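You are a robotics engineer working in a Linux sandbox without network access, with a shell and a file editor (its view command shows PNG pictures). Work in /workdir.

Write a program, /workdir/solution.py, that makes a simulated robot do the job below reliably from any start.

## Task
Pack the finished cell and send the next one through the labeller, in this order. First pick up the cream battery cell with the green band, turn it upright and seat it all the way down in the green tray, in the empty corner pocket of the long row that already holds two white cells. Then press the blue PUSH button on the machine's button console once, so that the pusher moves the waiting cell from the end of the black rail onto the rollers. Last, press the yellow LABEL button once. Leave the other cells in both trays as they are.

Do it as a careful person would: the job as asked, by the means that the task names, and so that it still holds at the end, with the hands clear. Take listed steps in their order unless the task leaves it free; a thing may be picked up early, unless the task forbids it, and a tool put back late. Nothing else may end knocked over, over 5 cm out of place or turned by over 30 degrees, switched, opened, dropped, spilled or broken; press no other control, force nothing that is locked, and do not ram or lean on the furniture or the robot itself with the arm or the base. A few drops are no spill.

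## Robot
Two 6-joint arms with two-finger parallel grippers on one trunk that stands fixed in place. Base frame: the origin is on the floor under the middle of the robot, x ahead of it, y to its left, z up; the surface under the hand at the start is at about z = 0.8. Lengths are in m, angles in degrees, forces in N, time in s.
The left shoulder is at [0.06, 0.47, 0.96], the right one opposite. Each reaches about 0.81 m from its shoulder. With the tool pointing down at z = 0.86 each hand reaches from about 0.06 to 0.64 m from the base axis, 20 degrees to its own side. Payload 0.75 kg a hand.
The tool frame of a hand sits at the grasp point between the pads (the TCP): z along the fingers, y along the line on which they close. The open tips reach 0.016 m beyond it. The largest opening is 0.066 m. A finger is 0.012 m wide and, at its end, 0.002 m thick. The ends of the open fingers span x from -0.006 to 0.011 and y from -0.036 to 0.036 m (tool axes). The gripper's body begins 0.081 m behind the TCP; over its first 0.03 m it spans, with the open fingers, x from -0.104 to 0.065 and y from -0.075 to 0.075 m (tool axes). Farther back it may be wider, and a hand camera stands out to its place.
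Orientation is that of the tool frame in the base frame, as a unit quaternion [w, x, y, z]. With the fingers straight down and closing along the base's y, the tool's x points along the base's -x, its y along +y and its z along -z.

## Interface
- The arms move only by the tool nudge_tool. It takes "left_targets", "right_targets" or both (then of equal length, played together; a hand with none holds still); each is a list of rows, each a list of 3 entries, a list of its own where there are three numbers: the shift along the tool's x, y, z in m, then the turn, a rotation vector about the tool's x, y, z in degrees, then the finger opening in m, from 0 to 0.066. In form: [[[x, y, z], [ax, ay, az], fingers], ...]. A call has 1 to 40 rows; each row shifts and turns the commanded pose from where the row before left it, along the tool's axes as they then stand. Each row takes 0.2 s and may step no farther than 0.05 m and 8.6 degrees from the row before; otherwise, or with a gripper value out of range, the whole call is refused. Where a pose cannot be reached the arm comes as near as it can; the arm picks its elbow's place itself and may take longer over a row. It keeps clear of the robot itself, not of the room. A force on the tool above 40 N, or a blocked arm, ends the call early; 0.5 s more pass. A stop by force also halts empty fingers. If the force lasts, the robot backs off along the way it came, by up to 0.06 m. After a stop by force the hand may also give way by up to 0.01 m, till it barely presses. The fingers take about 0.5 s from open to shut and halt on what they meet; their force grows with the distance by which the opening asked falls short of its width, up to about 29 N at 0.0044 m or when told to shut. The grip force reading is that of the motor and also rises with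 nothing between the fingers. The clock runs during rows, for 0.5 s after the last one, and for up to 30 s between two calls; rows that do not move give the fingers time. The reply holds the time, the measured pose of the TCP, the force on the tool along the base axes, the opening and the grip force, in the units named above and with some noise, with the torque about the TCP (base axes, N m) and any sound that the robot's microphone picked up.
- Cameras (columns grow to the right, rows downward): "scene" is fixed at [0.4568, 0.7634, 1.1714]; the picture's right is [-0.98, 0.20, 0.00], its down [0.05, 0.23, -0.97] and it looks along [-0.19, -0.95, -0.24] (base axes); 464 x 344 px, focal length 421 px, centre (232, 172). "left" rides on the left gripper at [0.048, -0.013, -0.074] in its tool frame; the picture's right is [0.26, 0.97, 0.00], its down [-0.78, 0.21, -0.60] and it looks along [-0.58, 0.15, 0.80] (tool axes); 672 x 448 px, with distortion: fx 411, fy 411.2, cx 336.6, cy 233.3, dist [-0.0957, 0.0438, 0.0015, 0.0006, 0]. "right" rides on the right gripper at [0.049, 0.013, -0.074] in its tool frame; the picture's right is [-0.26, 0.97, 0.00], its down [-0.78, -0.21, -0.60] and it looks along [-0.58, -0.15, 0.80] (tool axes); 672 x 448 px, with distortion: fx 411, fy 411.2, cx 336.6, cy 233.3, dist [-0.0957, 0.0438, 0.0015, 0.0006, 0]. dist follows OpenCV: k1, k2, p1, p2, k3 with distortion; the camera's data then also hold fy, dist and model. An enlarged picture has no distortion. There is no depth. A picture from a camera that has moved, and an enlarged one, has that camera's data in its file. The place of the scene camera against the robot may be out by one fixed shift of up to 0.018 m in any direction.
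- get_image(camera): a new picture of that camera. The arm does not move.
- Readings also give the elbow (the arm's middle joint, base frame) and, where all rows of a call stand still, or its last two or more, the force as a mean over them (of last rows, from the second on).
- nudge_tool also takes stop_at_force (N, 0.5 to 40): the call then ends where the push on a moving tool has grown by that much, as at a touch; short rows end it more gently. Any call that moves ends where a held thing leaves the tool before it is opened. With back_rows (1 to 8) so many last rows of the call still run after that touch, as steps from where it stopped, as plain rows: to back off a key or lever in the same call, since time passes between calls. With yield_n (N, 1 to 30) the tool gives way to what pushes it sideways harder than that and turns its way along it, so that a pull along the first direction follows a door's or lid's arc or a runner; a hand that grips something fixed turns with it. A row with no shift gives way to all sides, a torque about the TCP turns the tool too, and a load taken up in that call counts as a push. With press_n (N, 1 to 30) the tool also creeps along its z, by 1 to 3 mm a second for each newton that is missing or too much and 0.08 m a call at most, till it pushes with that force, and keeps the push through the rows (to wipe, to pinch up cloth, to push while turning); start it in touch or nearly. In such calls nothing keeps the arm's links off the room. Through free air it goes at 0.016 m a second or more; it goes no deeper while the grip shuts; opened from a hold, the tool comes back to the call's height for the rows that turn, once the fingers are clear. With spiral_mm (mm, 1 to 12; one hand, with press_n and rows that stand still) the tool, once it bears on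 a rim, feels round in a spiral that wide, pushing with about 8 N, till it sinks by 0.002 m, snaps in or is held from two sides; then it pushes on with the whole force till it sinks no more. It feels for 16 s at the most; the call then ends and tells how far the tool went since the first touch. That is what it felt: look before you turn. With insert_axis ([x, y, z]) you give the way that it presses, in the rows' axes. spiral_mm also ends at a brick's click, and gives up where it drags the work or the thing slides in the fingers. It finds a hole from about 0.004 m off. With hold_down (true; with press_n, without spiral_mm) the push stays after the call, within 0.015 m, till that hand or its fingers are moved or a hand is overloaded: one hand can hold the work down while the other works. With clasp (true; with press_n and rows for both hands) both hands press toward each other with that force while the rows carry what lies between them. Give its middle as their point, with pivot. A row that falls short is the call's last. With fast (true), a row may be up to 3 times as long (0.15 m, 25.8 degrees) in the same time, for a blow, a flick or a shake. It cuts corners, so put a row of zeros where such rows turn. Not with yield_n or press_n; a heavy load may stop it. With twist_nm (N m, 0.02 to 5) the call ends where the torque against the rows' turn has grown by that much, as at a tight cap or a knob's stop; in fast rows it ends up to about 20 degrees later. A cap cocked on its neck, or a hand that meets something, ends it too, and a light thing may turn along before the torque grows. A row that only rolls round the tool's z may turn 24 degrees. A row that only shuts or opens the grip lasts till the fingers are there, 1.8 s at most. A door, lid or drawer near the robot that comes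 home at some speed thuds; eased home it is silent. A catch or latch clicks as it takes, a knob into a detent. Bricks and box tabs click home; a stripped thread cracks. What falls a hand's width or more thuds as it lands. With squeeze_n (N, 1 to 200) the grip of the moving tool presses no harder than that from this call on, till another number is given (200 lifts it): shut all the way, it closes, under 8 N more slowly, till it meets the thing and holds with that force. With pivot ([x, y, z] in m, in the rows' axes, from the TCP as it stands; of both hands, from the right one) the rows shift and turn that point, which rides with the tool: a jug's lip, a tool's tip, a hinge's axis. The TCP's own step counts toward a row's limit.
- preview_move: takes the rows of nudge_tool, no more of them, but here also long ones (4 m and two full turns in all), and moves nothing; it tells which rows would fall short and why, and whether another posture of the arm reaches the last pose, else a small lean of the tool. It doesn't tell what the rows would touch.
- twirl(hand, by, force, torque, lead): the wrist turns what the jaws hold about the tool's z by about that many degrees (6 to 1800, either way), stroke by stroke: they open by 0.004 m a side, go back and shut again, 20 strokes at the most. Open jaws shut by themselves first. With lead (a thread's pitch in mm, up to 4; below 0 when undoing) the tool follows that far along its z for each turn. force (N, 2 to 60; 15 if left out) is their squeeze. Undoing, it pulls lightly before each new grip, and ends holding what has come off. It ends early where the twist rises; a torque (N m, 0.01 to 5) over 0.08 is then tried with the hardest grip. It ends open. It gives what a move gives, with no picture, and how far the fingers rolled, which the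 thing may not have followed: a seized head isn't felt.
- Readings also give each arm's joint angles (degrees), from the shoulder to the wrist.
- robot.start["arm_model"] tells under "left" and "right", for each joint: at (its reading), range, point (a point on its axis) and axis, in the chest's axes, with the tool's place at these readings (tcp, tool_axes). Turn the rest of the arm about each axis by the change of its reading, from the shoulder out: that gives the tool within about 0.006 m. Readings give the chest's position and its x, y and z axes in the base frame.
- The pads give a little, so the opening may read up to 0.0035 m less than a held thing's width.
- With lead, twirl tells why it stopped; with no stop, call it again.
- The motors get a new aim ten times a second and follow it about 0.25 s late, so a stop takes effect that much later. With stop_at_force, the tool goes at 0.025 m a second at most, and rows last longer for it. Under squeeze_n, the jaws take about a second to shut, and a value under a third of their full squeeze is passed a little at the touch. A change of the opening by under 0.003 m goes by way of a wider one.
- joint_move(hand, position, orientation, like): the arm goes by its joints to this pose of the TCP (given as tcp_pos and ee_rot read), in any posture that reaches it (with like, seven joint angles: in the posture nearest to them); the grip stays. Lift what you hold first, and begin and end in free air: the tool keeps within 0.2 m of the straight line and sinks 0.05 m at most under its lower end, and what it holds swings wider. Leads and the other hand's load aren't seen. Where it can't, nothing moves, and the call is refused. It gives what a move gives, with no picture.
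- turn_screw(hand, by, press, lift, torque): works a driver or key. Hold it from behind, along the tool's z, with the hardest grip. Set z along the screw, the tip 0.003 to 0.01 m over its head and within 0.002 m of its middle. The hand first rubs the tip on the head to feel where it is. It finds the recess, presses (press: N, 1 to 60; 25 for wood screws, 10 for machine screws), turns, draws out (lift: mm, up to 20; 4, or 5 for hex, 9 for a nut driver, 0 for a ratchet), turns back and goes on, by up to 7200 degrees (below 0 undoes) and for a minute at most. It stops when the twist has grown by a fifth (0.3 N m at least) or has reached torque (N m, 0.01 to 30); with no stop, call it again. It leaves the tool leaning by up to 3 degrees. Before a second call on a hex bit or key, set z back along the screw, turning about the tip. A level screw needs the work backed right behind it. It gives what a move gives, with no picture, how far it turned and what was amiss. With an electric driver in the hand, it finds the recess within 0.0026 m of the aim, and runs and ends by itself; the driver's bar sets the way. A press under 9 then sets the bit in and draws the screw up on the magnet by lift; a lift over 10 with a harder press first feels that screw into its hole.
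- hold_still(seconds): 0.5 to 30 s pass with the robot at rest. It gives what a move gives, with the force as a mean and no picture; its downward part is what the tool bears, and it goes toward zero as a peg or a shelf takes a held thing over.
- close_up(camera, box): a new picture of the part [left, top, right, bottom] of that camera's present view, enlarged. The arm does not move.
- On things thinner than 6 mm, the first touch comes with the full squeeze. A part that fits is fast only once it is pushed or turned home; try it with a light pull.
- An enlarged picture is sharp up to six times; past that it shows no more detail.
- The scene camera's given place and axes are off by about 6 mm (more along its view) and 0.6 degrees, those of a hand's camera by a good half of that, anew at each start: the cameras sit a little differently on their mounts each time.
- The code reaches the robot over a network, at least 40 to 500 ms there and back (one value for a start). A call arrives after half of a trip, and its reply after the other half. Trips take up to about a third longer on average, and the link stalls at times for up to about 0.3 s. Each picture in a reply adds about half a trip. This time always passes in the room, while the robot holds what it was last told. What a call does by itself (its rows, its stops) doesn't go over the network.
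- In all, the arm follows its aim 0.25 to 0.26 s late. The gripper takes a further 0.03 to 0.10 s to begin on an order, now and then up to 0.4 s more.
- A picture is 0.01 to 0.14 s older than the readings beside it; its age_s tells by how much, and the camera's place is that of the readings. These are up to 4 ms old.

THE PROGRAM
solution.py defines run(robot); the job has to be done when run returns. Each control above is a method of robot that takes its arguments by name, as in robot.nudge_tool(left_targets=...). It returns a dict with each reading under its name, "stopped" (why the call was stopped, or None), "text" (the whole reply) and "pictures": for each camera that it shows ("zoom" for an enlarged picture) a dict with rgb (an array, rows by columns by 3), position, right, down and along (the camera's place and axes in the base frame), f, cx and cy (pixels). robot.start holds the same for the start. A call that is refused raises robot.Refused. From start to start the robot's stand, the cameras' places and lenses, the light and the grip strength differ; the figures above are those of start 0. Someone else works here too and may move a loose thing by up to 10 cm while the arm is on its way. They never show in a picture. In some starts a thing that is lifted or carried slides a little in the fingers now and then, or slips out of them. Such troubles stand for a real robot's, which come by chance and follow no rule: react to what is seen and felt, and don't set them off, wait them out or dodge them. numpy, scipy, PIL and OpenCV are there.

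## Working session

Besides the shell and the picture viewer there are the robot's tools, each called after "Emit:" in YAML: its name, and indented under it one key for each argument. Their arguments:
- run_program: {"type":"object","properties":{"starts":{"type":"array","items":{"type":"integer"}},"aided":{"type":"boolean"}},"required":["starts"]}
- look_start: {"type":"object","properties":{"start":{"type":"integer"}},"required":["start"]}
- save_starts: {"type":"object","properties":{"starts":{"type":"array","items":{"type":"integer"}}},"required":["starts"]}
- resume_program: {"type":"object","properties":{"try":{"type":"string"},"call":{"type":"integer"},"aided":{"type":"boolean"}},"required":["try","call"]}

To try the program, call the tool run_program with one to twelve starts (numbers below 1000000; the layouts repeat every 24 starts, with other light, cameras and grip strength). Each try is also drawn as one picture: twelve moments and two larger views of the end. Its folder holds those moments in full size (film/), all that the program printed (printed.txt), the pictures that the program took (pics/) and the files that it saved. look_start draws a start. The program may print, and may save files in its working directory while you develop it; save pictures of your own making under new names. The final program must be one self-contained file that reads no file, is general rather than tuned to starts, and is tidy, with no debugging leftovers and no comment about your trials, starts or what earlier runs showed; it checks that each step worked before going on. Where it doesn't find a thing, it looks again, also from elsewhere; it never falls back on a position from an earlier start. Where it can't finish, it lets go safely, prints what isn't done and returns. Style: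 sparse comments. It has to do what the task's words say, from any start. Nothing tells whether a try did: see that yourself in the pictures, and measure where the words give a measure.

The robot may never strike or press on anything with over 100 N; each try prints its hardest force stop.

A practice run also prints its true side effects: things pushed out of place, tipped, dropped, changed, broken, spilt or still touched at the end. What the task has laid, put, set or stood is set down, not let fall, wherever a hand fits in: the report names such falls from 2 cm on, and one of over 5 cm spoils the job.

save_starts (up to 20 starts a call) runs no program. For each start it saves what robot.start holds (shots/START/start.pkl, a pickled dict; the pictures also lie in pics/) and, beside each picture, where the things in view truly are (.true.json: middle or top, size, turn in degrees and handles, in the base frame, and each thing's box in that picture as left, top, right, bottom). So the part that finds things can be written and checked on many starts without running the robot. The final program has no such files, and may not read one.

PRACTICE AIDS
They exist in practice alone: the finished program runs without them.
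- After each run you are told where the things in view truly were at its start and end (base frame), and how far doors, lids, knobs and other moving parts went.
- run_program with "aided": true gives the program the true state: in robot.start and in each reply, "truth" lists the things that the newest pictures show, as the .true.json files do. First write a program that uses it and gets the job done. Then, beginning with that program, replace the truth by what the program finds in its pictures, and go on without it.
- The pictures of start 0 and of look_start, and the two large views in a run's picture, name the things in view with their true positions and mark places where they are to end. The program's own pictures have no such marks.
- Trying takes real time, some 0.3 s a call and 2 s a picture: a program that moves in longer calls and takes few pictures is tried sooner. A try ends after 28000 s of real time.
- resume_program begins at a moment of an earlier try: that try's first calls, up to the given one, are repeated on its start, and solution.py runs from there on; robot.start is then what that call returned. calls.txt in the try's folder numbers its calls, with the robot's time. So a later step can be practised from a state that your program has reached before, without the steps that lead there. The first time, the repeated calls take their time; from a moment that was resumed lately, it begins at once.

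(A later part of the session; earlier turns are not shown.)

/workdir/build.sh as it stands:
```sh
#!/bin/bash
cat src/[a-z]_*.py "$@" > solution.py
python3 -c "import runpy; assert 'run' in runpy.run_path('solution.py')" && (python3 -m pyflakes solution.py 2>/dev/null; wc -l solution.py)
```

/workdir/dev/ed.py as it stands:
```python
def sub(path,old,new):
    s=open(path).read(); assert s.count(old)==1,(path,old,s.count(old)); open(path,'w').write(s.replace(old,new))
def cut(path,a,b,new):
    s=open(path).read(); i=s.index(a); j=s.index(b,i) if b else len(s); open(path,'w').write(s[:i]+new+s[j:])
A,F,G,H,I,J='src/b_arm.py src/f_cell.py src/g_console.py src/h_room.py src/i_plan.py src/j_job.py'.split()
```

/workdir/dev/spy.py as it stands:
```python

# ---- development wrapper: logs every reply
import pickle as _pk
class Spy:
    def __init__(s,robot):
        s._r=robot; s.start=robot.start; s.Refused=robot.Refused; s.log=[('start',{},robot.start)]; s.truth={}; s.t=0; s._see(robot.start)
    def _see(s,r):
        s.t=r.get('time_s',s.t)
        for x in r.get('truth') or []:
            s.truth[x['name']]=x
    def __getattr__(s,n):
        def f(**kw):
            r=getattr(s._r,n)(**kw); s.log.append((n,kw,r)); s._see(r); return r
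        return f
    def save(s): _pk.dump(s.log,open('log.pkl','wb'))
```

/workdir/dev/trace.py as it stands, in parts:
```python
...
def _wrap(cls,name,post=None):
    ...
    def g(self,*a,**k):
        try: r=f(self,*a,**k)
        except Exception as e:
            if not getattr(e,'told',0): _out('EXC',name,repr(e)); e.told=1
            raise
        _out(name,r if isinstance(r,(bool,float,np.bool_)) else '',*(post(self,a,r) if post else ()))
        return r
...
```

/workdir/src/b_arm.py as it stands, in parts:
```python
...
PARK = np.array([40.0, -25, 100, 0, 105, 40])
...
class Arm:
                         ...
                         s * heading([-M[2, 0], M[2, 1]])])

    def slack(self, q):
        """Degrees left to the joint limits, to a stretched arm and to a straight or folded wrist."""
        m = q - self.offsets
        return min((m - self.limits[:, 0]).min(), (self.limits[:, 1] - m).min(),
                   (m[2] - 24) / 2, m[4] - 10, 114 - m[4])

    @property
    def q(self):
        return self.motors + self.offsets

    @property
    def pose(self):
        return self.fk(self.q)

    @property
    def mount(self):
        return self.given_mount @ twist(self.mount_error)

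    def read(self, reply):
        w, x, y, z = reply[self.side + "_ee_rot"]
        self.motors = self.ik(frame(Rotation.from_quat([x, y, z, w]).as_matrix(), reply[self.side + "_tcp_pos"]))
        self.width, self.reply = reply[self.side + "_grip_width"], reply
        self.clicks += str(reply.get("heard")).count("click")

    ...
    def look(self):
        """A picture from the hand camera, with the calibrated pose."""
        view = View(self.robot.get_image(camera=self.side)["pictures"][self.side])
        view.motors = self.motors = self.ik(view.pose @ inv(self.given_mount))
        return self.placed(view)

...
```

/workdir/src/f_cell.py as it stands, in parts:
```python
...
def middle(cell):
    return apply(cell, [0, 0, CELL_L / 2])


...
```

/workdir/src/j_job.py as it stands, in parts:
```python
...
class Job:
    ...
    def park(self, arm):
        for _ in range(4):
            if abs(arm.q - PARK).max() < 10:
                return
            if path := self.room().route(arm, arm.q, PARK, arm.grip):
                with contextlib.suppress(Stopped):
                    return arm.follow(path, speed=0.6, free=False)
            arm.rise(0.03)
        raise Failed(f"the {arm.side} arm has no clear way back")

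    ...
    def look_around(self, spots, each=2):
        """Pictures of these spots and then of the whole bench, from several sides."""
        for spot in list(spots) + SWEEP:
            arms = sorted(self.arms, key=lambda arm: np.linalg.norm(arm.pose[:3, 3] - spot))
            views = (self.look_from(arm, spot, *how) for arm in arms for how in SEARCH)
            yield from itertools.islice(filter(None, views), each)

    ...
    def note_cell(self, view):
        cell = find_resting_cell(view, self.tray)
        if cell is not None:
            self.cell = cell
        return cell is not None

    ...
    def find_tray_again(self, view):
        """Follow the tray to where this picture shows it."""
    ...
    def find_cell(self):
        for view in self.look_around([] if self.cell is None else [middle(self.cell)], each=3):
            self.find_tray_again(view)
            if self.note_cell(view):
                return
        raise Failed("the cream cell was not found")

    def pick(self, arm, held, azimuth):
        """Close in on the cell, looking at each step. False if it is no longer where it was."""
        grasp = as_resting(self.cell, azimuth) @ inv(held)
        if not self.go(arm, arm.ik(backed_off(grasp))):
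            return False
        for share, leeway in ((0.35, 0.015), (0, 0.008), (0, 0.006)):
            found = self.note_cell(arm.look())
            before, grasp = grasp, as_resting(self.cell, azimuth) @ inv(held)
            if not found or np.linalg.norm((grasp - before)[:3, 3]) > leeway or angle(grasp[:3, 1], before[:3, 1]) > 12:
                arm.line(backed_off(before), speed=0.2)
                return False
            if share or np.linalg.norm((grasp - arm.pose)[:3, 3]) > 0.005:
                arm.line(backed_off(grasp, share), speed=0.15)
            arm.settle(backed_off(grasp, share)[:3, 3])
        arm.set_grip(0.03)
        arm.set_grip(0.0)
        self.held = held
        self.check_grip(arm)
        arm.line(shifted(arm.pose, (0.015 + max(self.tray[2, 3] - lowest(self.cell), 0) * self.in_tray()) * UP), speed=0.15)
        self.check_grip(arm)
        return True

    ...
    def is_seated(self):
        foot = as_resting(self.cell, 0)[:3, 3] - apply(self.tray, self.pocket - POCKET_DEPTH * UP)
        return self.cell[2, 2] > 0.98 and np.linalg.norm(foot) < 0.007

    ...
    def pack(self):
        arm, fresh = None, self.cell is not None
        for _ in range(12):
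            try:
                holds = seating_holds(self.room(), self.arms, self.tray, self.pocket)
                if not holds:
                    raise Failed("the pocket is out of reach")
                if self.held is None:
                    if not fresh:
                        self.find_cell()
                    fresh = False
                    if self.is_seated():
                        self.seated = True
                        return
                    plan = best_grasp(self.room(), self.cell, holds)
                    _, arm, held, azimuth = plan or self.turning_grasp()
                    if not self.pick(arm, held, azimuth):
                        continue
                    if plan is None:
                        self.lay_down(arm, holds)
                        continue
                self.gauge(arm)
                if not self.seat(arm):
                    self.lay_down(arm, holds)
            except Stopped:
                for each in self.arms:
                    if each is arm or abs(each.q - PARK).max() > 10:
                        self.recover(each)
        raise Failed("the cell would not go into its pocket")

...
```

```bash
cd /workdir && python3 - <<'EOF'
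exec(open('dev/ed.py').read())
sub(J,'''        for view in self.look_around([] if self.cell is None else [middle(self.cell)], each=3):
            self.find_tray_again(view)
''','''        near = (arm.look() for arm in self.arms if not arm.parked)
        for view in itertools.chain(near, self.look_around([] if self.cell is None else [middle(self.cell)], each=3)):
            self.find_tray_again(view)
''')
sub(J,"            if abs(arm.q - PARK).max() < 10:","            if arm.parked:")
sub(J,"if each is arm or abs(each.q - PARK).max() > 10:","if each is arm or not each.parked:")
sub(A,"    def read(self, reply):",'''    @property
    def parked(self):
        return abs(self.q - PARK).max() < 10

    def read(self, reply):''')
sub(J,"found = self.note_cell(arm.look())","found = self.note_cell(arm.look()) and not self.is_seated()")
sub(J,"np.linalg.norm(foot) < 0.007","np.linalg.norm(foot) < 0.009")
sub('dev/trace.py',"r if isinstance(r,(bool,float,np.bool_)) else ''","r if isinstance(r,(bool,np.bool_)) else ''")
EOF
grep -v "note_console" runs/029_start1/trace.txt | sed -E 's/ [-0-9.e]{12,} / /' | cut -c1-170 | sed -n '9,100p'
```

```text
38 t135 find_tray_again True [396.5 -39.4 826.1]
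38 t135 bring True [ 70.  32.  93. -75.  40. -75.] foot-rim [ 0.8  2.1 18.4] tilt [ 0.  -0.4] ([0.371, 0.019, 0.879], 140.0, 1)
39 t138 step_down r,t,z [ 2.4  5.  14.5]
40 t139 step_down r,t,z [ 2.   4.7 14.3]
41 t141 step_down r,t,z [ 0.8  3.4 12.2]
42 t143 step_down r,t,z [-0.2  1.5  9.8]
43 t144 step_down r,t,z [-0.3  0.4  8.1]
44 t146 step_down r,t,z [-0.   0.2  6.5]
45 t148 step_down r,t,z [ 0.2 -0.2  4.7]
46 t149 step_down r,t,z [-0.1 -0.3  1.9]
47 t151 step_down r,t,z [-0.2 -0.5  0.1]
48 t153 step_down r,t,z [-1.4 -0.8 -0.4]
49 t155 step_down r,t,z [-2.  -0.9 -0.4]
50 t157 step_down r,t,z [-2.9 -0.8 -0.5]
51 t159 step_down r,t,z [-3.2 -0.8 -0.5]
52 t161 step_down r,t,z [-4.  -0.8 -0.5]
53 t163 step_down r,t,z [-4.6 -0.9 -0.5]
54 t165 step_down r,t,z [-5.  -0.8 -0.4]
54 t165 feel_in  foot-rim [-0.6 -2.5 -0.4] tilt [0.2 0. ] ([0.372, 0.013, 0.861], 140.0, 0)
55 t165 gauge  [-40.1  -0.3  37.7] [47.1  0.3]
55 t165 find_tray_again True [396.7 -39.9 826.2]
58 t170 gauge  [-40.1  -0.3  37.8] [47.1  0.2]
58 t170 find_tray_again True [396.6 -39.5 826. ]
60 t173 gauge  [-40.1  -0.2  37.7] [47.1  0.2]
60 t173 find_tray_again True [396.4 -39.8 825.9]
62 t176 gauge  [-40.1  -0.2  37.8] [47.1  0.2]
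62 t176 find_tray_again True [396.4 -39.3 826. ]
62 t176 bring True [ 70.  32.  93. -75.  41. -75.] foot-rim [ 2.2 -1.6 14.2] tilt [0.1 0.4] ([0.373, 0.015, 0.875], 139.0, 0)
63 t179 step_down r,t,z [ 1.6 -0.8 10.9]
64 t180 step_down r,t,z [ 1.1 -0.8 10. ]
65 t182 step_down r,t,z [ 0.9 -0.8  8.8]
66 t184 step_down r,t,z [0.  0.2 6. ]
67 t185 step_down r,t,z [-0.5  0.1  4.2]
68 t187 step_down r,t,z [-0.4  0.2  2.3]
69 t188 step_down r,t,z [-0.3  0.3  0.3]
70 t190 step_down r,t,z [-1.3  0.3 -0.3]
71 t192 step_down r,t,z [-0.1  0.3 -0.3]
72 t194 step_down r,t,z [ 0.1  0.2 -0.3]
73 t196 step_down r,t,z [ 0.1  0.3 -0.6]
74 t198 step_down r,t,z [-0.8  0.7 -4.5]
75 t200 step_down r,t,z [-0.2  0.7 11.7]
76 t203 step_down r,t,z [-0.9  0.6  5.7]
77 t205 step_down r,t,z [-0.5  0.6 -0. ]
78 t207 step_down r,t,z [ 1.5  0.5 -0.2]
78 t207 feel_in  foot-rim [  0.4   1.5 -23.2] tilt [-0.1  0.4] ([0.373, 0.017, 0.838], 140.0, 1)
79 t207 gauge  [-39.8  -0.7  38.1] [46.8  0.6]
79 t207 find_tray_again True [397.2 -39.6 826. ]
82 t216 seat True
85 t227 find_tray_again True [396.  -38.9 825.2]
85 t227 note_cell True [379.6  19.3 835.9] 75 1.0 ([0.373, 0.017, 0.838], 140.0, 0)
85 t227 find_cell 
85 t227 pack 
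91 t241 step_down r,t,z [ 0.8  0.5 10.9]
92 t242 step_down r,t,z [ 0.4 -0.2  7.1]
93 t244 step_down r,t,z [ 0.2 -0.5  6.7]
94 t246 step_down r,t,z [-0.   0.7  4. ]
95 t247 step_down r,t,z [-0.4  0.2  2.2]
96 t249 step_down r,t,z [0.1 0.  0.9]
98 t252 aim_and_poke  right [45. 38. 72. -6. 28.  8.] 1
100 t259 press  clicks [0, 1]
107 t271 step_down r,t,z [ 0.4  1.3 10.1]
108 t273 step_down r,t,z [-0.8  1.3  6.6]
109 t274 step_down r,t,z [-0.2  1.2  5.4]
110 t276 step_down r,t,z [ 0.5 -0.   4.3]
111 t277 step_down r,t,z [ 0.6 -0.2  3.3]
112 t279 step_down r,t,z [ 0.8 -0.4  1.4]
113 t280 step_down r,t,z [-0.1 -0.5 -1.2]
115 t283 aim_and_poke  right [42. 33. 83. -2. 21.  2.] 2
117 t291 press  clicks [0, 2]
```

```bash
cd /workdir && ./build.sh dev/spy.py dev/trace.py
```

```text
1422 solution.py
```

Emit:
run_program:
  starts: [0,3,4,10,11,12]
  aided: true

```text
start 0: the program ran to its end; ended at 267 s after 93 calls; force stops 0; side effects: none; picture: runs/030_start0/film.png
truly, at the start (base frame, m): labelled cell middle [0.38, 0.195, 0.811], turned 0.0 degrees; green finished tray pocket two top [0.371, 0.067, 0.803], turned 180.0 degrees; blue push button middle [0.517, 0.031, 0.857], slid to -0.0 (shut 0.0, open 0.003); yellow label button middle [0.517, -0.009, 0.857], slid to -0.0 (shut 0.0, open 0.003); stock cell middle [0.371, -0.047, 0.838], turned -90.0 degrees; stock cell middle [0.371, -0.009, 0.838], turned -90.0 degrees; stock cell middle [0.409, -0.047, 0.838], turned -90.0 degrees; green finished tray middle [0.39, 0.01, 0.813], turned 180.0 degrees; red emergency stop middle [0.517, -0.142, 0.877], slid to 0.0 (shut 0.0, open 0.006); black reset button middle [0.517, -0.089, 0.857], slid to -0.0 (shut 0.0, open 0.003);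 green cycle button middle [0.517, -0.049, 0.857], slid to -0.0 (shut 0.0, open 0.003); white feed button middle [0.517, 0.071, 0.857], slid to -0.0 (shut 0.0, open 0.003); new cell middle [0.519, 0.153, 0.838], turned -61.0 degrees; new cell middle [0.519, 0.191, 0.838], turned -99.0 degrees; red main switch middle [0.571, -0.142, 0.862], turned to 90.0 degrees (shut 0.0, open 90.0); new cell middle [0.519, 0.229, 0.838], turned 94.0 degrees
truly, at the end (base frame, m): labelled cell middle [0.371, 0.067, 0.838], turned 32.0 degrees; green finished tray pocket two top [0.37, 0.067, 0.803], turned -180.0 degrees; blue push button middle [0.517, 0.031, 0.857], slid to -0.0 (shut 0.0, open 0.003); yellow label button middle [0.517, -0.009, 0.857], slid to -0.0 (shut 0.0, open 0.003); new cell middle [0.519, 0.267, 0.838], turned -111.0 degrees; new cell middle [0.519, 0.229, 0.838], turned 94.0 degrees; new cell middle [0.519, 0.191, 0.838], turned -99.0 degrees; cleaning brush middle [0.52, -0.37, 0.817], turned -96.0 degrees; red emergency stop middle [0.517, -0.142, 0.877], slid to 0.0 (shut 0.0, open 0.006); stock cell middle [0.371, -0.047, 0.838], turned -90.0 degrees; new cell middle [0.557, 0.267, 0.838], turned 129.0 degrees; new cell middle [0.519, 0.153, 0.838], turned -61.0 degrees; new cell middle [0.557, 0.229, 0.838], turned 46.0 degrees
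truly, parts that move: blue push button slides from 0 (shut) to 3 (open) mm: -0 at the start, -0 to 3 on the way, -0 at the end; yellow label button slides from 0 (shut) to 3 (open) mm: -0 at the start, -0 to 3 on the way, -0 at the end; red emergency stop slides from 0 (shut) to 6 (open) mm: 0 at the start, 0 to 0 on the way, 0 at the end; black reset button slides from 0 (shut) to 3 (open) mm: -0 at the start, -0 to -0 on the way, -0 at the end; green cycle button slides from 0 (shut) to 3 (open) mm: -0 at the start, -0 to -0 on the way, -0 at the end; white feed button slides from 0 (shut) to 3 (open) mm: -0 at the start, -0 to -0 on the way, -0 at the end; red main switch turns from 0 (shut) to 90 (open) degrees: 90 at the start, 90 to 90 on the way, 90 at the end; red tester probe slides from 0 (shut) to 13 (open) mm: 0 at the start, 0 to 0 on the way, 0 at the end
cpu 18 heard [(70, 'click'), (89, 'click')] {'pick': 1, 'feel_in': 1, 'lay_down': 0, 'recover': 0, 'back_away': 0, 'EXC': 0}

start 3: the program ran to its end; ended at 229 s after 88 calls; force stops 0; side effects: none; picture: runs/030_start3/film.png
truly, at the start (base frame, m): labelled cell middle [0.38, 0.195, 0.811], turned 0.0 degrees; green finished tray pocket two top [0.371, 0.067, 0.803], turned 180.0 degrees; blue push button middle [0.517, 0.031, 0.857], slid to -0.0 (shut 0.0, open 0.003); yellow label button middle [0.517, -0.009, 0.857], slid to -0.0 (shut 0.0, open 0.003); stock cell middle [0.371, -0.047, 0.838], turned -90.0 degrees; stock cell middle [0.371, -0.009, 0.838], turned -90.0 degrees; stock cell middle [0.409, -0.047, 0.838], turned -90.0 degrees; green finished tray middle [0.39, 0.01, 0.813], turned 180.0 degrees; white feed button middle [0.517, 0.071,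 0.857], slid to -0.0 (shut 0.0, open 0.003); new cell middle [0.519, 0.153, 0.838], turned -61.0 degrees; new cell middle [0.519, 0.191, 0.838], turned -99.0 degrees; red emergency stop middle [0.517, -0.142, 0.877], slid to 0.0 (shut 0.0, open 0.006); new cell middle [0.519, 0.229, 0.838], turned 94.0 degrees; black reset button middle [0.517, -0.089, 0.857], slid to -0.0 (shut 0.0, open 0.003); green cycle button middle [0.517, -0.049, 0.857], slid to -0.0 (shut 0.0, open 0.003); new cell middle [0.519, 0.267, 0.838], turned -111.0 degrees
truly, at the end (base frame, m): labelled cell middle [0.372, 0.065, 0.838], turned 29.0 degrees; green finished tray pocket two top [0.372, 0.066, 0.803], turned 180.0 degrees; blue push button middle [0.517, 0.031, 0.857], slid to -0.0 (shut 0.0, open 0.003); yellow label button middle [0.517, -0.009, 0.857], slid to -0.0 (shut 0.0, open 0.003); new cell middle [0.519, 0.267, 0.838], turned -111.0 degrees; new cell middle [0.519, 0.229, 0.838], turned 94.0 degrees; cleaning brush middle [0.52, -0.37, 0.817], turned -96.0 degrees; new cell middle [0.519, 0.191, 0.838], turned -99.0 degrees; red emergency stop middle [0.517, -0.142, 0.877], slid to 0.0 (shut 0.0, open 0.006); stock cell middle [0.371, -0.048, 0.838], turned -90.0 degrees; new cell middle [0.557, 0.267, 0.838], turned 129.0 degrees
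truly, parts that move: blue push button slides from 0 (shut) to 3 (open) mm: -0 at the start, -0 to 3 on the way, -0 at the end; yellow label button slides from 0 (shut) to 3 (open) mm: -0 at the start, -0 to 3 on the way, -0 at the end; white feed button slides from 0 (shut) to 3 (open) mm: -0 at the start, -0 to -0 on the way, -0 at the end; red emergency stop slides from 0 (shut) to 6 (open) mm: 0 at the start, 0 to 0 on the way, 0 at the end; black reset button slides from 0 (shut) to 3 (open) mm: -0 at the start, -0 to -0 on the way, -0 at the end; green cycle button slides from 0 (shut) to 3 (open) mm: -0 at the start, -0 to -0 on the way, -0 at the end; red main switch turns from 0 (shut) to 90 (open) degrees: 90 at the start, 90 to 90 on the way, 90 at the end; red tester probe slides from 0 (shut) to 13 (open) mm: 0 at the start, 0 to 0 on the way, 0 at the end
cpu 16 heard [(66, 'click'), (84, 'click')] {'pick': 1, 'feel_in': 1, 'lay_down': 0, 'recover': 0, 'back_away': 0, 'EXC': 0}

start 4: the program ran to its end; ended at 242 s after 89 calls; force stops 0; side effects: none; picture: runs/030_start4/film.png
truly, at the start (base frame, m): labelled cell middle [0.38, 0.145, 0.811], turned 0.0 degrees; green finished tray pocket two top [0.371, 0.017, 0.803], turned 180.0 degrees; blue push button middle [0.517, -0.019, 0.857], slid to -0.0 (shut 0.0, open 0.003); yellow label button middle [0.517, -0.059, 0.857], slid to -0.0 (shut 0.0, open 0.003); stock cell middle [0.371, -0.097, 0.838], turned -90.0 degrees; stock cell middle [0.371, -0.059, 0.838], turned -90.0 degrees; stock cell middle [0.409, -0.097, 0.838], turned -90.0 degrees; green finished tray middle [0.39, -0.04, 0.813], turned 180.0 degrees; new cell middle [0.519, 0.179, 0.838],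 turned 94.0 degrees; new cell middle [0.519, 0.141, 0.838], turned -99.0 degrees; new cell middle [0.519, 0.217, 0.838], turned -111.0 degrees; new cell middle [0.519, 0.103, 0.838], turned -61.0 degrees; red emergency stop middle [0.517, -0.192, 0.877], slid to 0.0 (shut 0.0, open 0.006); white feed button middle [0.517, 0.021, 0.857], slid to -0.0 (shut 0.0, open 0.003); black reset button middle [0.517, -0.139, 0.857], slid to -0.0 (shut 0.0, open 0.003); green cycle button middle [0.517, -0.099, 0.857], slid to -0.0 (shut 0.0, open 0.003)
truly, at the end (base frame, m): labelled cell middle [0.373, 0.015, 0.838], turned 22.0 degrees; green finished tray pocket two top [0.373, 0.017, 0.803], turned 179.0 degrees; blue push button middle [0.517, -0.019, 0.857], slid to -0.0 (shut 0.0, open 0.003); yellow label button middle [0.517, -0.059, 0.857], slid to -0.0 (shut 0.0, open 0.003); stock cell middle [0.371, -0.097, 0.838], turned -91.0 degrees; red emergency stop middle [0.517, -0.192, 0.877], slid to 0.0 (shut 0.0, open 0.006); stock cell middle [0.409, -0.098, 0.838], turned -91.0 degrees; red tester probe middle [0.522, 0.43, 0.856], slid to 0.0 (shut 0.0, open 0.013); stock cell middle [0.372, -0.059, 0.838], turned -91.0 degrees; new cell middle [0.519, 0.217, 0.838], turned -111.0 degrees; cleaning brush middle [0.52, -0.42, 0.817], turned -96.0 degrees; new cell middle [0.519, 0.179, 0.838], turned 94.0 degrees
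truly, parts that move: blue push button slides from 0 (shut) to 3 (open) mm: -0 at the start, -0 to 3 on the way, -0 at the end; yellow label button slides from 0 (shut) to 3 (open) mm: -0 at the start, -0 to 3 on the way, -0 at the end; red emergency stop slides from 0 (shut) to 6 (open) mm: 0 at the start, 0 to 0 on the way, 0 at the end; white feed button slides from 0 (shut) to 3 (open) mm: -0 at the start, -0 to -0 on the way, -0 at the end; black reset button slides from 0 (shut) to 3 (open) mm: -0 at the start, -0 to -0 on the way, -0 at the end; green cycle button slides from 0 (shut) to 3 (open) mm: -0 at the start, -0 to -0 on the way, -0 at the end; red main switch turns from 0 (shut) to 90 (open) degrees: 90 at the start, 90 to 90 on the way, 90 at the end; red tester probe slides from 0 (shut) to 13 (open) mm: 0 at the start, 0 to 0 on the way, 0 at the end
cpu 17 heard [(69, 'click'), (85, 'click')] {'pick': 1, 'feel_in': 1, 'lay_down': 0, 'recover': 0, 'back_away': 0, 'EXC': 0}

start 10: the program ran to its end; ended at 225 s after 89 calls; force stops 0; side effects: none; picture: runs/030_start10/film.png
truly, at the start (base frame, m): labelled cell middle [0.38, 0.095, 0.811], turned 0.0 degrees; green finished tray pocket two top [0.371, -0.033, 0.803], turned -180.0 degrees; blue push button middle [0.517, -0.069, 0.857], slid to -0.0 (shut 0.0, open 0.003); yellow label button middle [0.517, -0.109, 0.857], slid to -0.0 (shut 0.0, open 0.003); stock cell middle [0.371, -0.147, 0.838], turned -90.0 degrees; stock cell middle [0.371, -0.109, 0.838], turned -90.0 degrees; stock cell middle [0.409, -0.147, 0.838], turned -90.0 degrees; red emergency stop middle [0.517, -0.242, 0.877], slid to 0.0 (shut 0.0, open 0.006); green finished tray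 middle [0.39, -0.09, 0.813], turned -180.0 degrees; black reset button middle [0.517, -0.189, 0.857], slid to -0.0 (shut 0.0, open 0.003); green cycle button middle [0.517, -0.149, 0.857], slid to -0.0 (shut 0.0, open 0.003); new cell middle [0.519, 0.091, 0.838], turned -99.0 degrees; new cell middle [0.519, 0.129, 0.838], turned 94.0 degrees; new cell middle [0.519, 0.053, 0.838], turned -61.0 degrees; new cell middle [0.519, 0.167, 0.838], turned -110.0 degrees; white feed button middle [0.517, -0.029, 0.857], slid to -0.0 (shut 0.0, open 0.003)
truly, at the end (base frame, m): labelled cell middle [0.373, -0.032, 0.838], turned 91.0 degrees; green finished tray pocket two top [0.372, -0.033, 0.803], turned 180.0 degrees; blue push button middle [0.517, -0.069, 0.857], slid to -0.0 (shut 0.0, open 0.003); yellow label button middle [0.517, -0.109, 0.857], slid to -0.0 (shut 0.0, open 0.003); stock cell middle [0.371, -0.147, 0.838], turned -90.0 degrees; stock cell middle [0.409, -0.147, 0.838], turned -90.0 degrees; red emergency stop middle [0.517, -0.242, 0.877], slid to 0.0 (shut 0.0, open 0.006); stock cell middle [0.372, -0.109, 0.838], turned -90.0 degrees; black reset button middle [0.517, -0.189, 0.857], slid to -0.0 (shut 0.0, open 0.003); green finished tray middle [0.391, -0.09, 0.813], turned 180.0 degrees; green cycle button middle [0.517, -0.149, 0.857], slid to -0.0 (shut 0.0, open 0.003); new cell middle [0.519, 0.167, 0.838], turned -110.0 degrees; red main switch middle [0.571, -0.242, 0.862], turned to 90.0 degrees (shut 0.0, open 90.0)
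truly, parts that move: blue push button slides from 0 (shut) to 3 (open) mm: -0 at the start, -0 to 3 on the way, -0 at the end; yellow label button slides from 0 (shut) to 3 (open) mm: -0 at the start, -0 to 3 on the way, -0 at the end; red emergency stop slides from 0 (shut) to 6 (open) mm: 0 at the start, 0 to 0 on the way, 0 at the end; black reset button slides from 0 (shut) to 3 (open) mm: -0 at the start, -0 to -0 on the way, -0 at the end; green cycle button slides from 0 (shut) to 3 (open) mm: -0 at the start, -0 to -0 on the way, -0 at the end; white feed button slides from 0 (shut) to 3 (open) mm: -0 at the start, -0 to -0 on the way, -0 at the end; red main switch turns from 0 (shut) to 90 (open) degrees: 90 at the start, 90 to 90 on the way, 90 at the end
cpu 15 heard [(70, 'click'), (85, 'click')] {'pick': 1, 'feel_in': 1, 'lay_down': 0, 'recover': 0, 'back_away': 0, 'EXC': 0}

start 11: the program ran to its end; ended at 241 s after 92 calls; force stops 0; side effects: none; picture: runs/030_start11/film.png
truly, at the start (base frame, m): labelled cell middle [0.38, 0.145, 0.811], turned 0.0 degrees; green finished tray pocket two top [0.371, 0.017, 0.803], turned 180.0 degrees; blue push button middle [0.517, -0.019, 0.857], slid to -0.0 (shut 0.0, open 0.003); yellow label button middle [0.517, -0.059, 0.857], slid to -0.0 (shut 0.0, open 0.003); stock cell middle [0.371, -0.097, 0.838], turned -90.0 degrees; stock cell middle [0.371, -0.059, 0.838], turned -90.0 degrees; stock cell middle [0.409, -0.097, 0.838], turned -90.0 degrees; green finished tray middle [0.39, -0.04, 0.813], turned 180.0 degrees; green cycle button middle [0.517, -0.099, 0.857], slid to -0.0 (shut 0.0, open 0.003); red emergency stop middle [0.517, -0.192, 0.877], slid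 to 0.0 (shut 0.0, open 0.006); black reset button middle [0.517, -0.139, 0.857], slid to -0.0 (shut 0.0, open 0.003); white feed button middle [0.517, 0.021, 0.857], slid to -0.0 (shut 0.0, open 0.003); new cell middle [0.519, 0.103, 0.838], turned -61.0 degrees; new cell middle [0.519, 0.141, 0.838], turned -99.0 degrees; new cell middle [0.519, 0.179, 0.838], turned 94.0 degrees; new cell middle [0.519, 0.217, 0.838], turned -111.0 degrees
truly, at the end (base frame, m): labelled cell middle [0.373, 0.015, 0.838], turned 22.0 degrees; green finished tray pocket two top [0.372, 0.016, 0.803], turned 180.0 degrees; blue push button middle [0.517, -0.019, 0.857], slid to -0.0 (shut 0.0, open 0.003); yellow label button middle [0.517, -0.059, 0.857], slid to -0.0 (shut 0.0, open 0.003); stock cell middle [0.372, -0.098, 0.838], turned -90.0 degrees; red emergency stop middle [0.517, -0.192, 0.877], slid to 0.0 (shut 0.0, open 0.006); stock cell middle [0.41, -0.098, 0.838], turned -90.0 degrees; stock cell middle [0.372, -0.06, 0.838], turned -90.0 degrees; new cell middle [0.519, 0.217, 0.838], turned -111.0 degrees; cleaning brush middle [0.52, -0.42, 0.817], turned -96.0 degrees; new cell middle [0.519, 0.179, 0.838], turned 94.0 degrees; black reset button middle [0.517, -0.139, 0.857], slid to -0.0 (shut 0.0, open 0.003)
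truly, parts that move: blue push button slides from 0 (shut) to 3 (open) mm: -0 at the start, -0 to 3 on the way, -0 at the end; yellow label button slides from 0 (shut) to 3 (open) mm: -0 at the start, -0 to 3 on the way, -0 at the end; green cycle button slides from 0 (shut) to 3 (open) mm: -0 at the start, -0 to -0 on the way, -0 at the end; red emergency stop slides from 0 (shut) to 6 (open) mm: 0 at the start, 0 to 0 on the way, 0 at the end; black reset button slides from 0 (shut) to 3 (open) mm: -0 at the start, -0 to -0 on the way, -0 at the end; white feed button slides from 0 (shut) to 3 (open) mm: -0 at the start, -0 to -0 on the way, -0 at the end; red main switch turns from 0 (shut) to 90 (open) degrees: 90 at the start, 90 to 90 on the way, 90 at the end; red tester probe slides from 0 (shut) to 13 (open) mm: 0 at the start, 0 to 0 on the way, 0 at the end
cpu 18 heard [(70, 'click'), (88, 'click')] {'pick': 1, 'feel_in': 1, 'lay_down': 0, 'recover': 0, 'back_away': 0, 'EXC': 0}

start 12: the program ran to its end; ended at 369 s after 182 calls; force stops 0; side effects: none; picture: runs/030_start12/film.png
truly, at the start (base frame, m): labelled cell middle [0.38, 0.095, 0.811], turned 0.0 degrees; green finished tray pocket two top [0.371, -0.033, 0.803], turned -180.0 degrees; blue push button middle [0.517, -0.069, 0.857], slid to -0.0 (shut 0.0, open 0.003); yellow label button middle [0.517, -0.109, 0.857], slid to -0.0 (shut 0.0, open 0.003); stock cell middle [0.371, -0.147, 0.838], turned -90.0 degrees; stock cell middle [0.409, -0.147, 0.838], turned -90.0 degrees; red emergency stop middle [0.517, -0.242, 0.877], slid to 0.0 (shut 0.0, open 0.006); stock cell middle [0.371, -0.109, 0.838], turned -90.0 degrees; black reset button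 middle [0.517, -0.189, 0.857], slid to -0.0 (shut 0.0, open 0.003); green cycle button middle [0.517, -0.149, 0.857], slid to -0.0 (shut 0.0, open 0.003); green finished tray middle [0.39, -0.09, 0.813], turned -180.0 degrees; red main switch middle [0.571, -0.242, 0.862], turned to 90.0 degrees (shut 0.0, open 90.0); white feed button middle [0.517, -0.029, 0.857], slid to -0.0 (shut 0.0, open 0.003); new cell middle [0.519, 0.053, 0.838], turned -61.0 degrees; new cell middle [0.519, 0.091, 0.838], turned -99.0 degrees; new cell middle [0.519, 0.129, 0.838], turned 94.0 degrees
truly, at the end (base frame, m): labelled cell middle [0.374, -0.032, 0.838], turned 101.0 degrees; green finished tray pocket two top [0.372, -0.032, 0.803], turned 180.0 degrees; blue push button middle [0.517, -0.069, 0.857], slid to -0.0 (shut 0.0, open 0.003); yellow label button middle [0.517, -0.109, 0.857], slid to -0.0 (shut 0.0, open 0.003); stock cell middle [0.372, -0.146, 0.838], turned -90.0 degrees; stock cell middle [0.41, -0.146, 0.838], turned -90.0 degrees; stock cell middle [0.372, -0.108, 0.838], turned -90.0 degrees; red emergency stop middle [0.517, -0.242, 0.877], slid to 0.0 (shut 0.0, open 0.006); black reset button middle [0.517, -0.189, 0.857], slid to -0.0 (shut 0.0, open 0.003); green finished tray middle [0.391, -0.089, 0.813], turned 180.0 degrees; green cycle button middle [0.517, -0.149, 0.857], slid to -0.0 (shut 0.0, open 0.003)
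truly, parts that move: blue push button slides from 0 (shut) to 3 (open) mm: -0 at the start, -0 to 3 on the way, -0 at the end; yellow label button slides from 0 (shut) to 3 (open) mm: -0 at the start, -0 to 3 on the way, -0 at the end; red emergency stop slides from 0 (shut) to 6 (open) mm: 0 at the start, 0 to 0 on the way, 0 at the end; black reset button slides from 0 (shut) to 3 (open) mm: -0 at the start, -0 to -0 on the way, -0 at the end; green cycle button slides from 0 (shut) to 3 (open) mm: -0 at the start, -0 to -0 on the way, -0 at the end; red main switch turns from 0 (shut) to 90 (open) degrees: 90 at the start, 90 to 90 on the way, 90 at the end; white feed button slides from 0 (shut) to 3 (open) mm: -0 at the start, -0 to -0 on the way, -0 at the end; tester contact pin slides from 0 (shut) to 4 (open) mm: -0 at the start, -0 to -0 on the way, -0 at the end
cpu 25 heard [(160, 'click'), (178, 'click')] {'pick': 1, 'feel_in': 6, 'lay_down': 0, 'recover': 0, 'back_away': 0, 'EXC': 0}
```

```bash
cd /workdir && python3 - <<'EOF'
import re
for st in (12,):
    L=open(f'runs/030_start{st}/trace.txt').read().splitlines(); s=''
    for l in L:
        if 'step_down' in l: s+=re.sub(r'\s+',' ',l[l.index('['):]); continue
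        if s: print('   ',s); s=''
        if any(k in l for k in ('survey','bring','feel_in','pick')): print(l[:230])
        if ' seat ' in l: break
EOF
for s in 0 3 4 10 11; do grep -E "bring|feel_in" runs/030_start$s/trace.txt | cut -c1-150; done
```

```text
23 t88 survey  [array([-0.2, -0. , -0.1, -1.2,  1.5,  4. ]), array([ 1. ,  0.1,  0.2, -0.5, -2.4,  5. ])] n 8 1 cost 28.0 tray [391.4 -85.1 826. ] con [519.5 -62.4 861. ] 0.2
36 t118 pick True right [ 54.  49.  64.  31.  43. -56.] 0.02 ([0.378, 0.094, 0.82], 1.0, 89)
40 t129 bring True [ 73.  50.  60. -53.  89. -66.] foot-rim [-0.4 -2.9 10.7] tilt [ 0.4 -0. ] ([0.37, -0.035, 0.871], 89.0, 1)
    [-0.5 0.8 4.5][ 0.6 -0.7 1. ][ 0.3 -0.8 0.4][-0.8 -0.9 -0.2][-0.9 -1.3 -0.1][-0.7 -1.1 -0.3][-0.8 -1. -0.3][-1.2 -1. -0.3][-1.1 -0.9 -0.4]
49 t145 feel_in  foot-rim [ 1.6  0.6 -0.4] tilt [-0.2  0.5] ([0.373, -0.034, 0.861], 90.0, 2)
53 t151 bring True [ 73.  43.  72. -57.  78. -67.] foot-rim [ 1.8 -1.9 17.7] tilt [-0.1 -0.3] ([0.372, -0.034, 0.878], 100.0, 1)
    [-1.3 -1. 9.8][-1.3 -0.9 9.2][0.6 0.1 6.6][0.7 0.2 4.5][ 0.1 -0. 3.7][-0. -0.2 3. ][-0.4 0.1 0.5][-0.8 -0.4 0.2][-0. -0.9 -0.1][ 0.2 -0.9 -0. ][ 0. -0.6 -0.4][ 1. -0.5 -0.2][ 0.6 -0.4 -0.2][ 0.1 -0.5 -0.2]
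67 t174 feel_in  foot-rim [ 1.9  1.8 -0.2] tilt [-0.7 -0.1] ([0.374, -0.033, 0.861], 100.0, 2)
71 t178 bring True [ 73.  43.  72. -57.  78. -67.] foot-rim [-0.5 -2.3 11.1] tilt [ 0.6 -0.1] ([0.371, -0.034, 0.871], 100.0, 1)
    [1.7 1.1 6.8][1.5 0.2 4.8][ 0.8 -0.3 3.9][ 0.1 -0.4 2.5][-0.4 -0.3 1. ][-0.7 -0.9 0.2][-0.3 -1.4 0.3][-0.6 -1.3 0.2][-0.5 -1.3 -0. ][-0.3 -1.4 -0.2][-0.8 -1.3 -0.2][-1.2 -1.2 -0.2]
83 t199 feel_in  foot-rim [ 0.9  1.  -0.2] tilt [0.1 0.3] ([0.373, -0.033, 0.861], 101.0, 1)
89 t206 bring True [ 73.  44.  71. -57.  79. -67.] foot-rim [ 1.  -3.4 14.8] tilt [0.  0.4] ([0.372, -0.035, 0.875], 99.0, 2)
    [ 2.1 0.9 10.8][ 2.2 0.7 10.2][-1.2 -0.2 5. ][-1.1 -0.3 4.8][-0.4 -0.1 1.3][-0.4 -0.5 0.1][-0.5 -0.9 -0.2][ 0.9 -1.6 -0.4][ 0.5 -1.6 -0.4][-0. -1.5 -0.4][-0.5 -1.7 -0.4][-0.3 -1.5 -0.2][-0.7 -1.6 -0.2]
102 t228 feel_in  foot-rim [ 3.2 -0.  -0.2] tilt [-0.6  0.9] ([0.376, -0.033, 0.861], 100.0, 2)
106 t232 bring True [ 73.  43.  72. -58.  78. -67.] foot-rim [ 2.6 -1.9 15.4] tilt [-0.2 -0.2] ([0.374, -0.033, 0.876], 100.0, 1)
    [ 2.5 -1.2 9.8][-0.6 -2.4 8.4][-0.4 -1. 8.2][ 0.1 -0.2 7.2][ 0.3 -0.4 5.9][-0.4 -0.3 4.5][-1.2 -0.1 -0.5][-1.4 0.2 0.3][-0.9 0. -0.2][-1.2 -1.3 -0.4][-0.5 -0.8 -0.2][ 0.6 -0.3 -0.7][ 0.3 -0.3 -0.8][-0.3 -0.2 -0.7]
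120 t256 feel_in  foot-rim [ 1.4  1.7 -0.7] tilt [-0.9  0.2] ([0.374, -0.032, 0.861], 101.0, 2)
124 t260 bring True [ 73.  44.  72. -58.  78. -67.] foot-rim [ 0.6 -1.6 15.3] tilt [-0.2 -0. ] ([0.372, -0.033, 0.875], 100.0, 1)
    [ 2.8 -0.1 11.5][ 1.9 -0.3 9.8][1.6 1.4 9.7][-0.2 -1.6 7.1][-0.4 -1.6 6.3][ 0.4 -0.3 5.3][0.2 0.2 3.9][0.5 0.3 3. ][0.2 0.6 1.3][-0.2 -0.4 -2.2][ 0.6 -0.8 0.1][ 0.2 -0.6 -0.1][-0.1 0.5 -4.6][-0.1 0.9 13.2][-0.5 -0.1 7.9][-0.2 -0.2 1.8][ 0.1 -0.7 0.4][ 1.4 -0.2 0.4]
142 t290 feel_in  foot-rim [ -0.7   2.2 -22.6] tilt [-1.   0.2] ([0.373, -0.031, 0.838], 101.0, 2)
37 t139 bring True [ 37.  22. 113.  84.  41.  59.] foot-rim [-0.3  0.5 11. ] tilt [ 0.4 -0.4] ([0.371, 0.068, 0.872], 32.0, 0)
46 t158 feel_in  foot-rim [ -1.8   0.8 -23.7] tilt [ 1.8 -0.9] ([0.372, 0.066, 0.838], 32.0, 2)
35 t125 bring True [ 36.  22. 111.  83.  42.  61.] foot-rim [-2.4  0.9 12.9] tilt [ 0.1 -0.4] ([0.369, 0.068, 0.874], 29.0, 0)
48 t149 feel_in  foot-rim [  1.7  -1.3 -22.6] tilt [ 0.4 -0.7] ([0.373, 0.065, 0.838], 29.0, 1)
38 t132 bring True [39. 30. 97. 74. 48. 68.] foot-rim [-1.2  2.2 13.2] tilt [-0.1 -0.1] ([0.37, 0.02, 0.873], 21.0, 1)
51 t157 feel_in  foot-rim [  1.6  -1.3 -22.7] tilt [-0.4 -0.7] ([0.373, 0.015, 0.838], 22.0, 0)
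32 t108 bring True [ 73.  49.  60. -53.  88. -66.] foot-rim [ 0.9  1.5 16.6] tilt [ 0.4 -0.5] ([0.372, -0.032, 0.877], 91.0, 0)
52 t146 feel_in  foot-rim [  0.5   1.  -22.8] tilt [-0.3 -0.8] ([0.372, -0.032, 0.838], 91.0, 2)
40 t135 bring True [40. 31. 96. 73. 48. 69.] foot-rim [-0.2  1.6 10.9] tilt [ 0.4 -0.5] ([0.371, 0.019, 0.872], 22.0, 1)
50 t153 feel_in  foot-rim [  0.3  -2.5 -23.7] tilt [1.  0.2] ([0.373, 0.015, 0.838], 22.0, 1)
```

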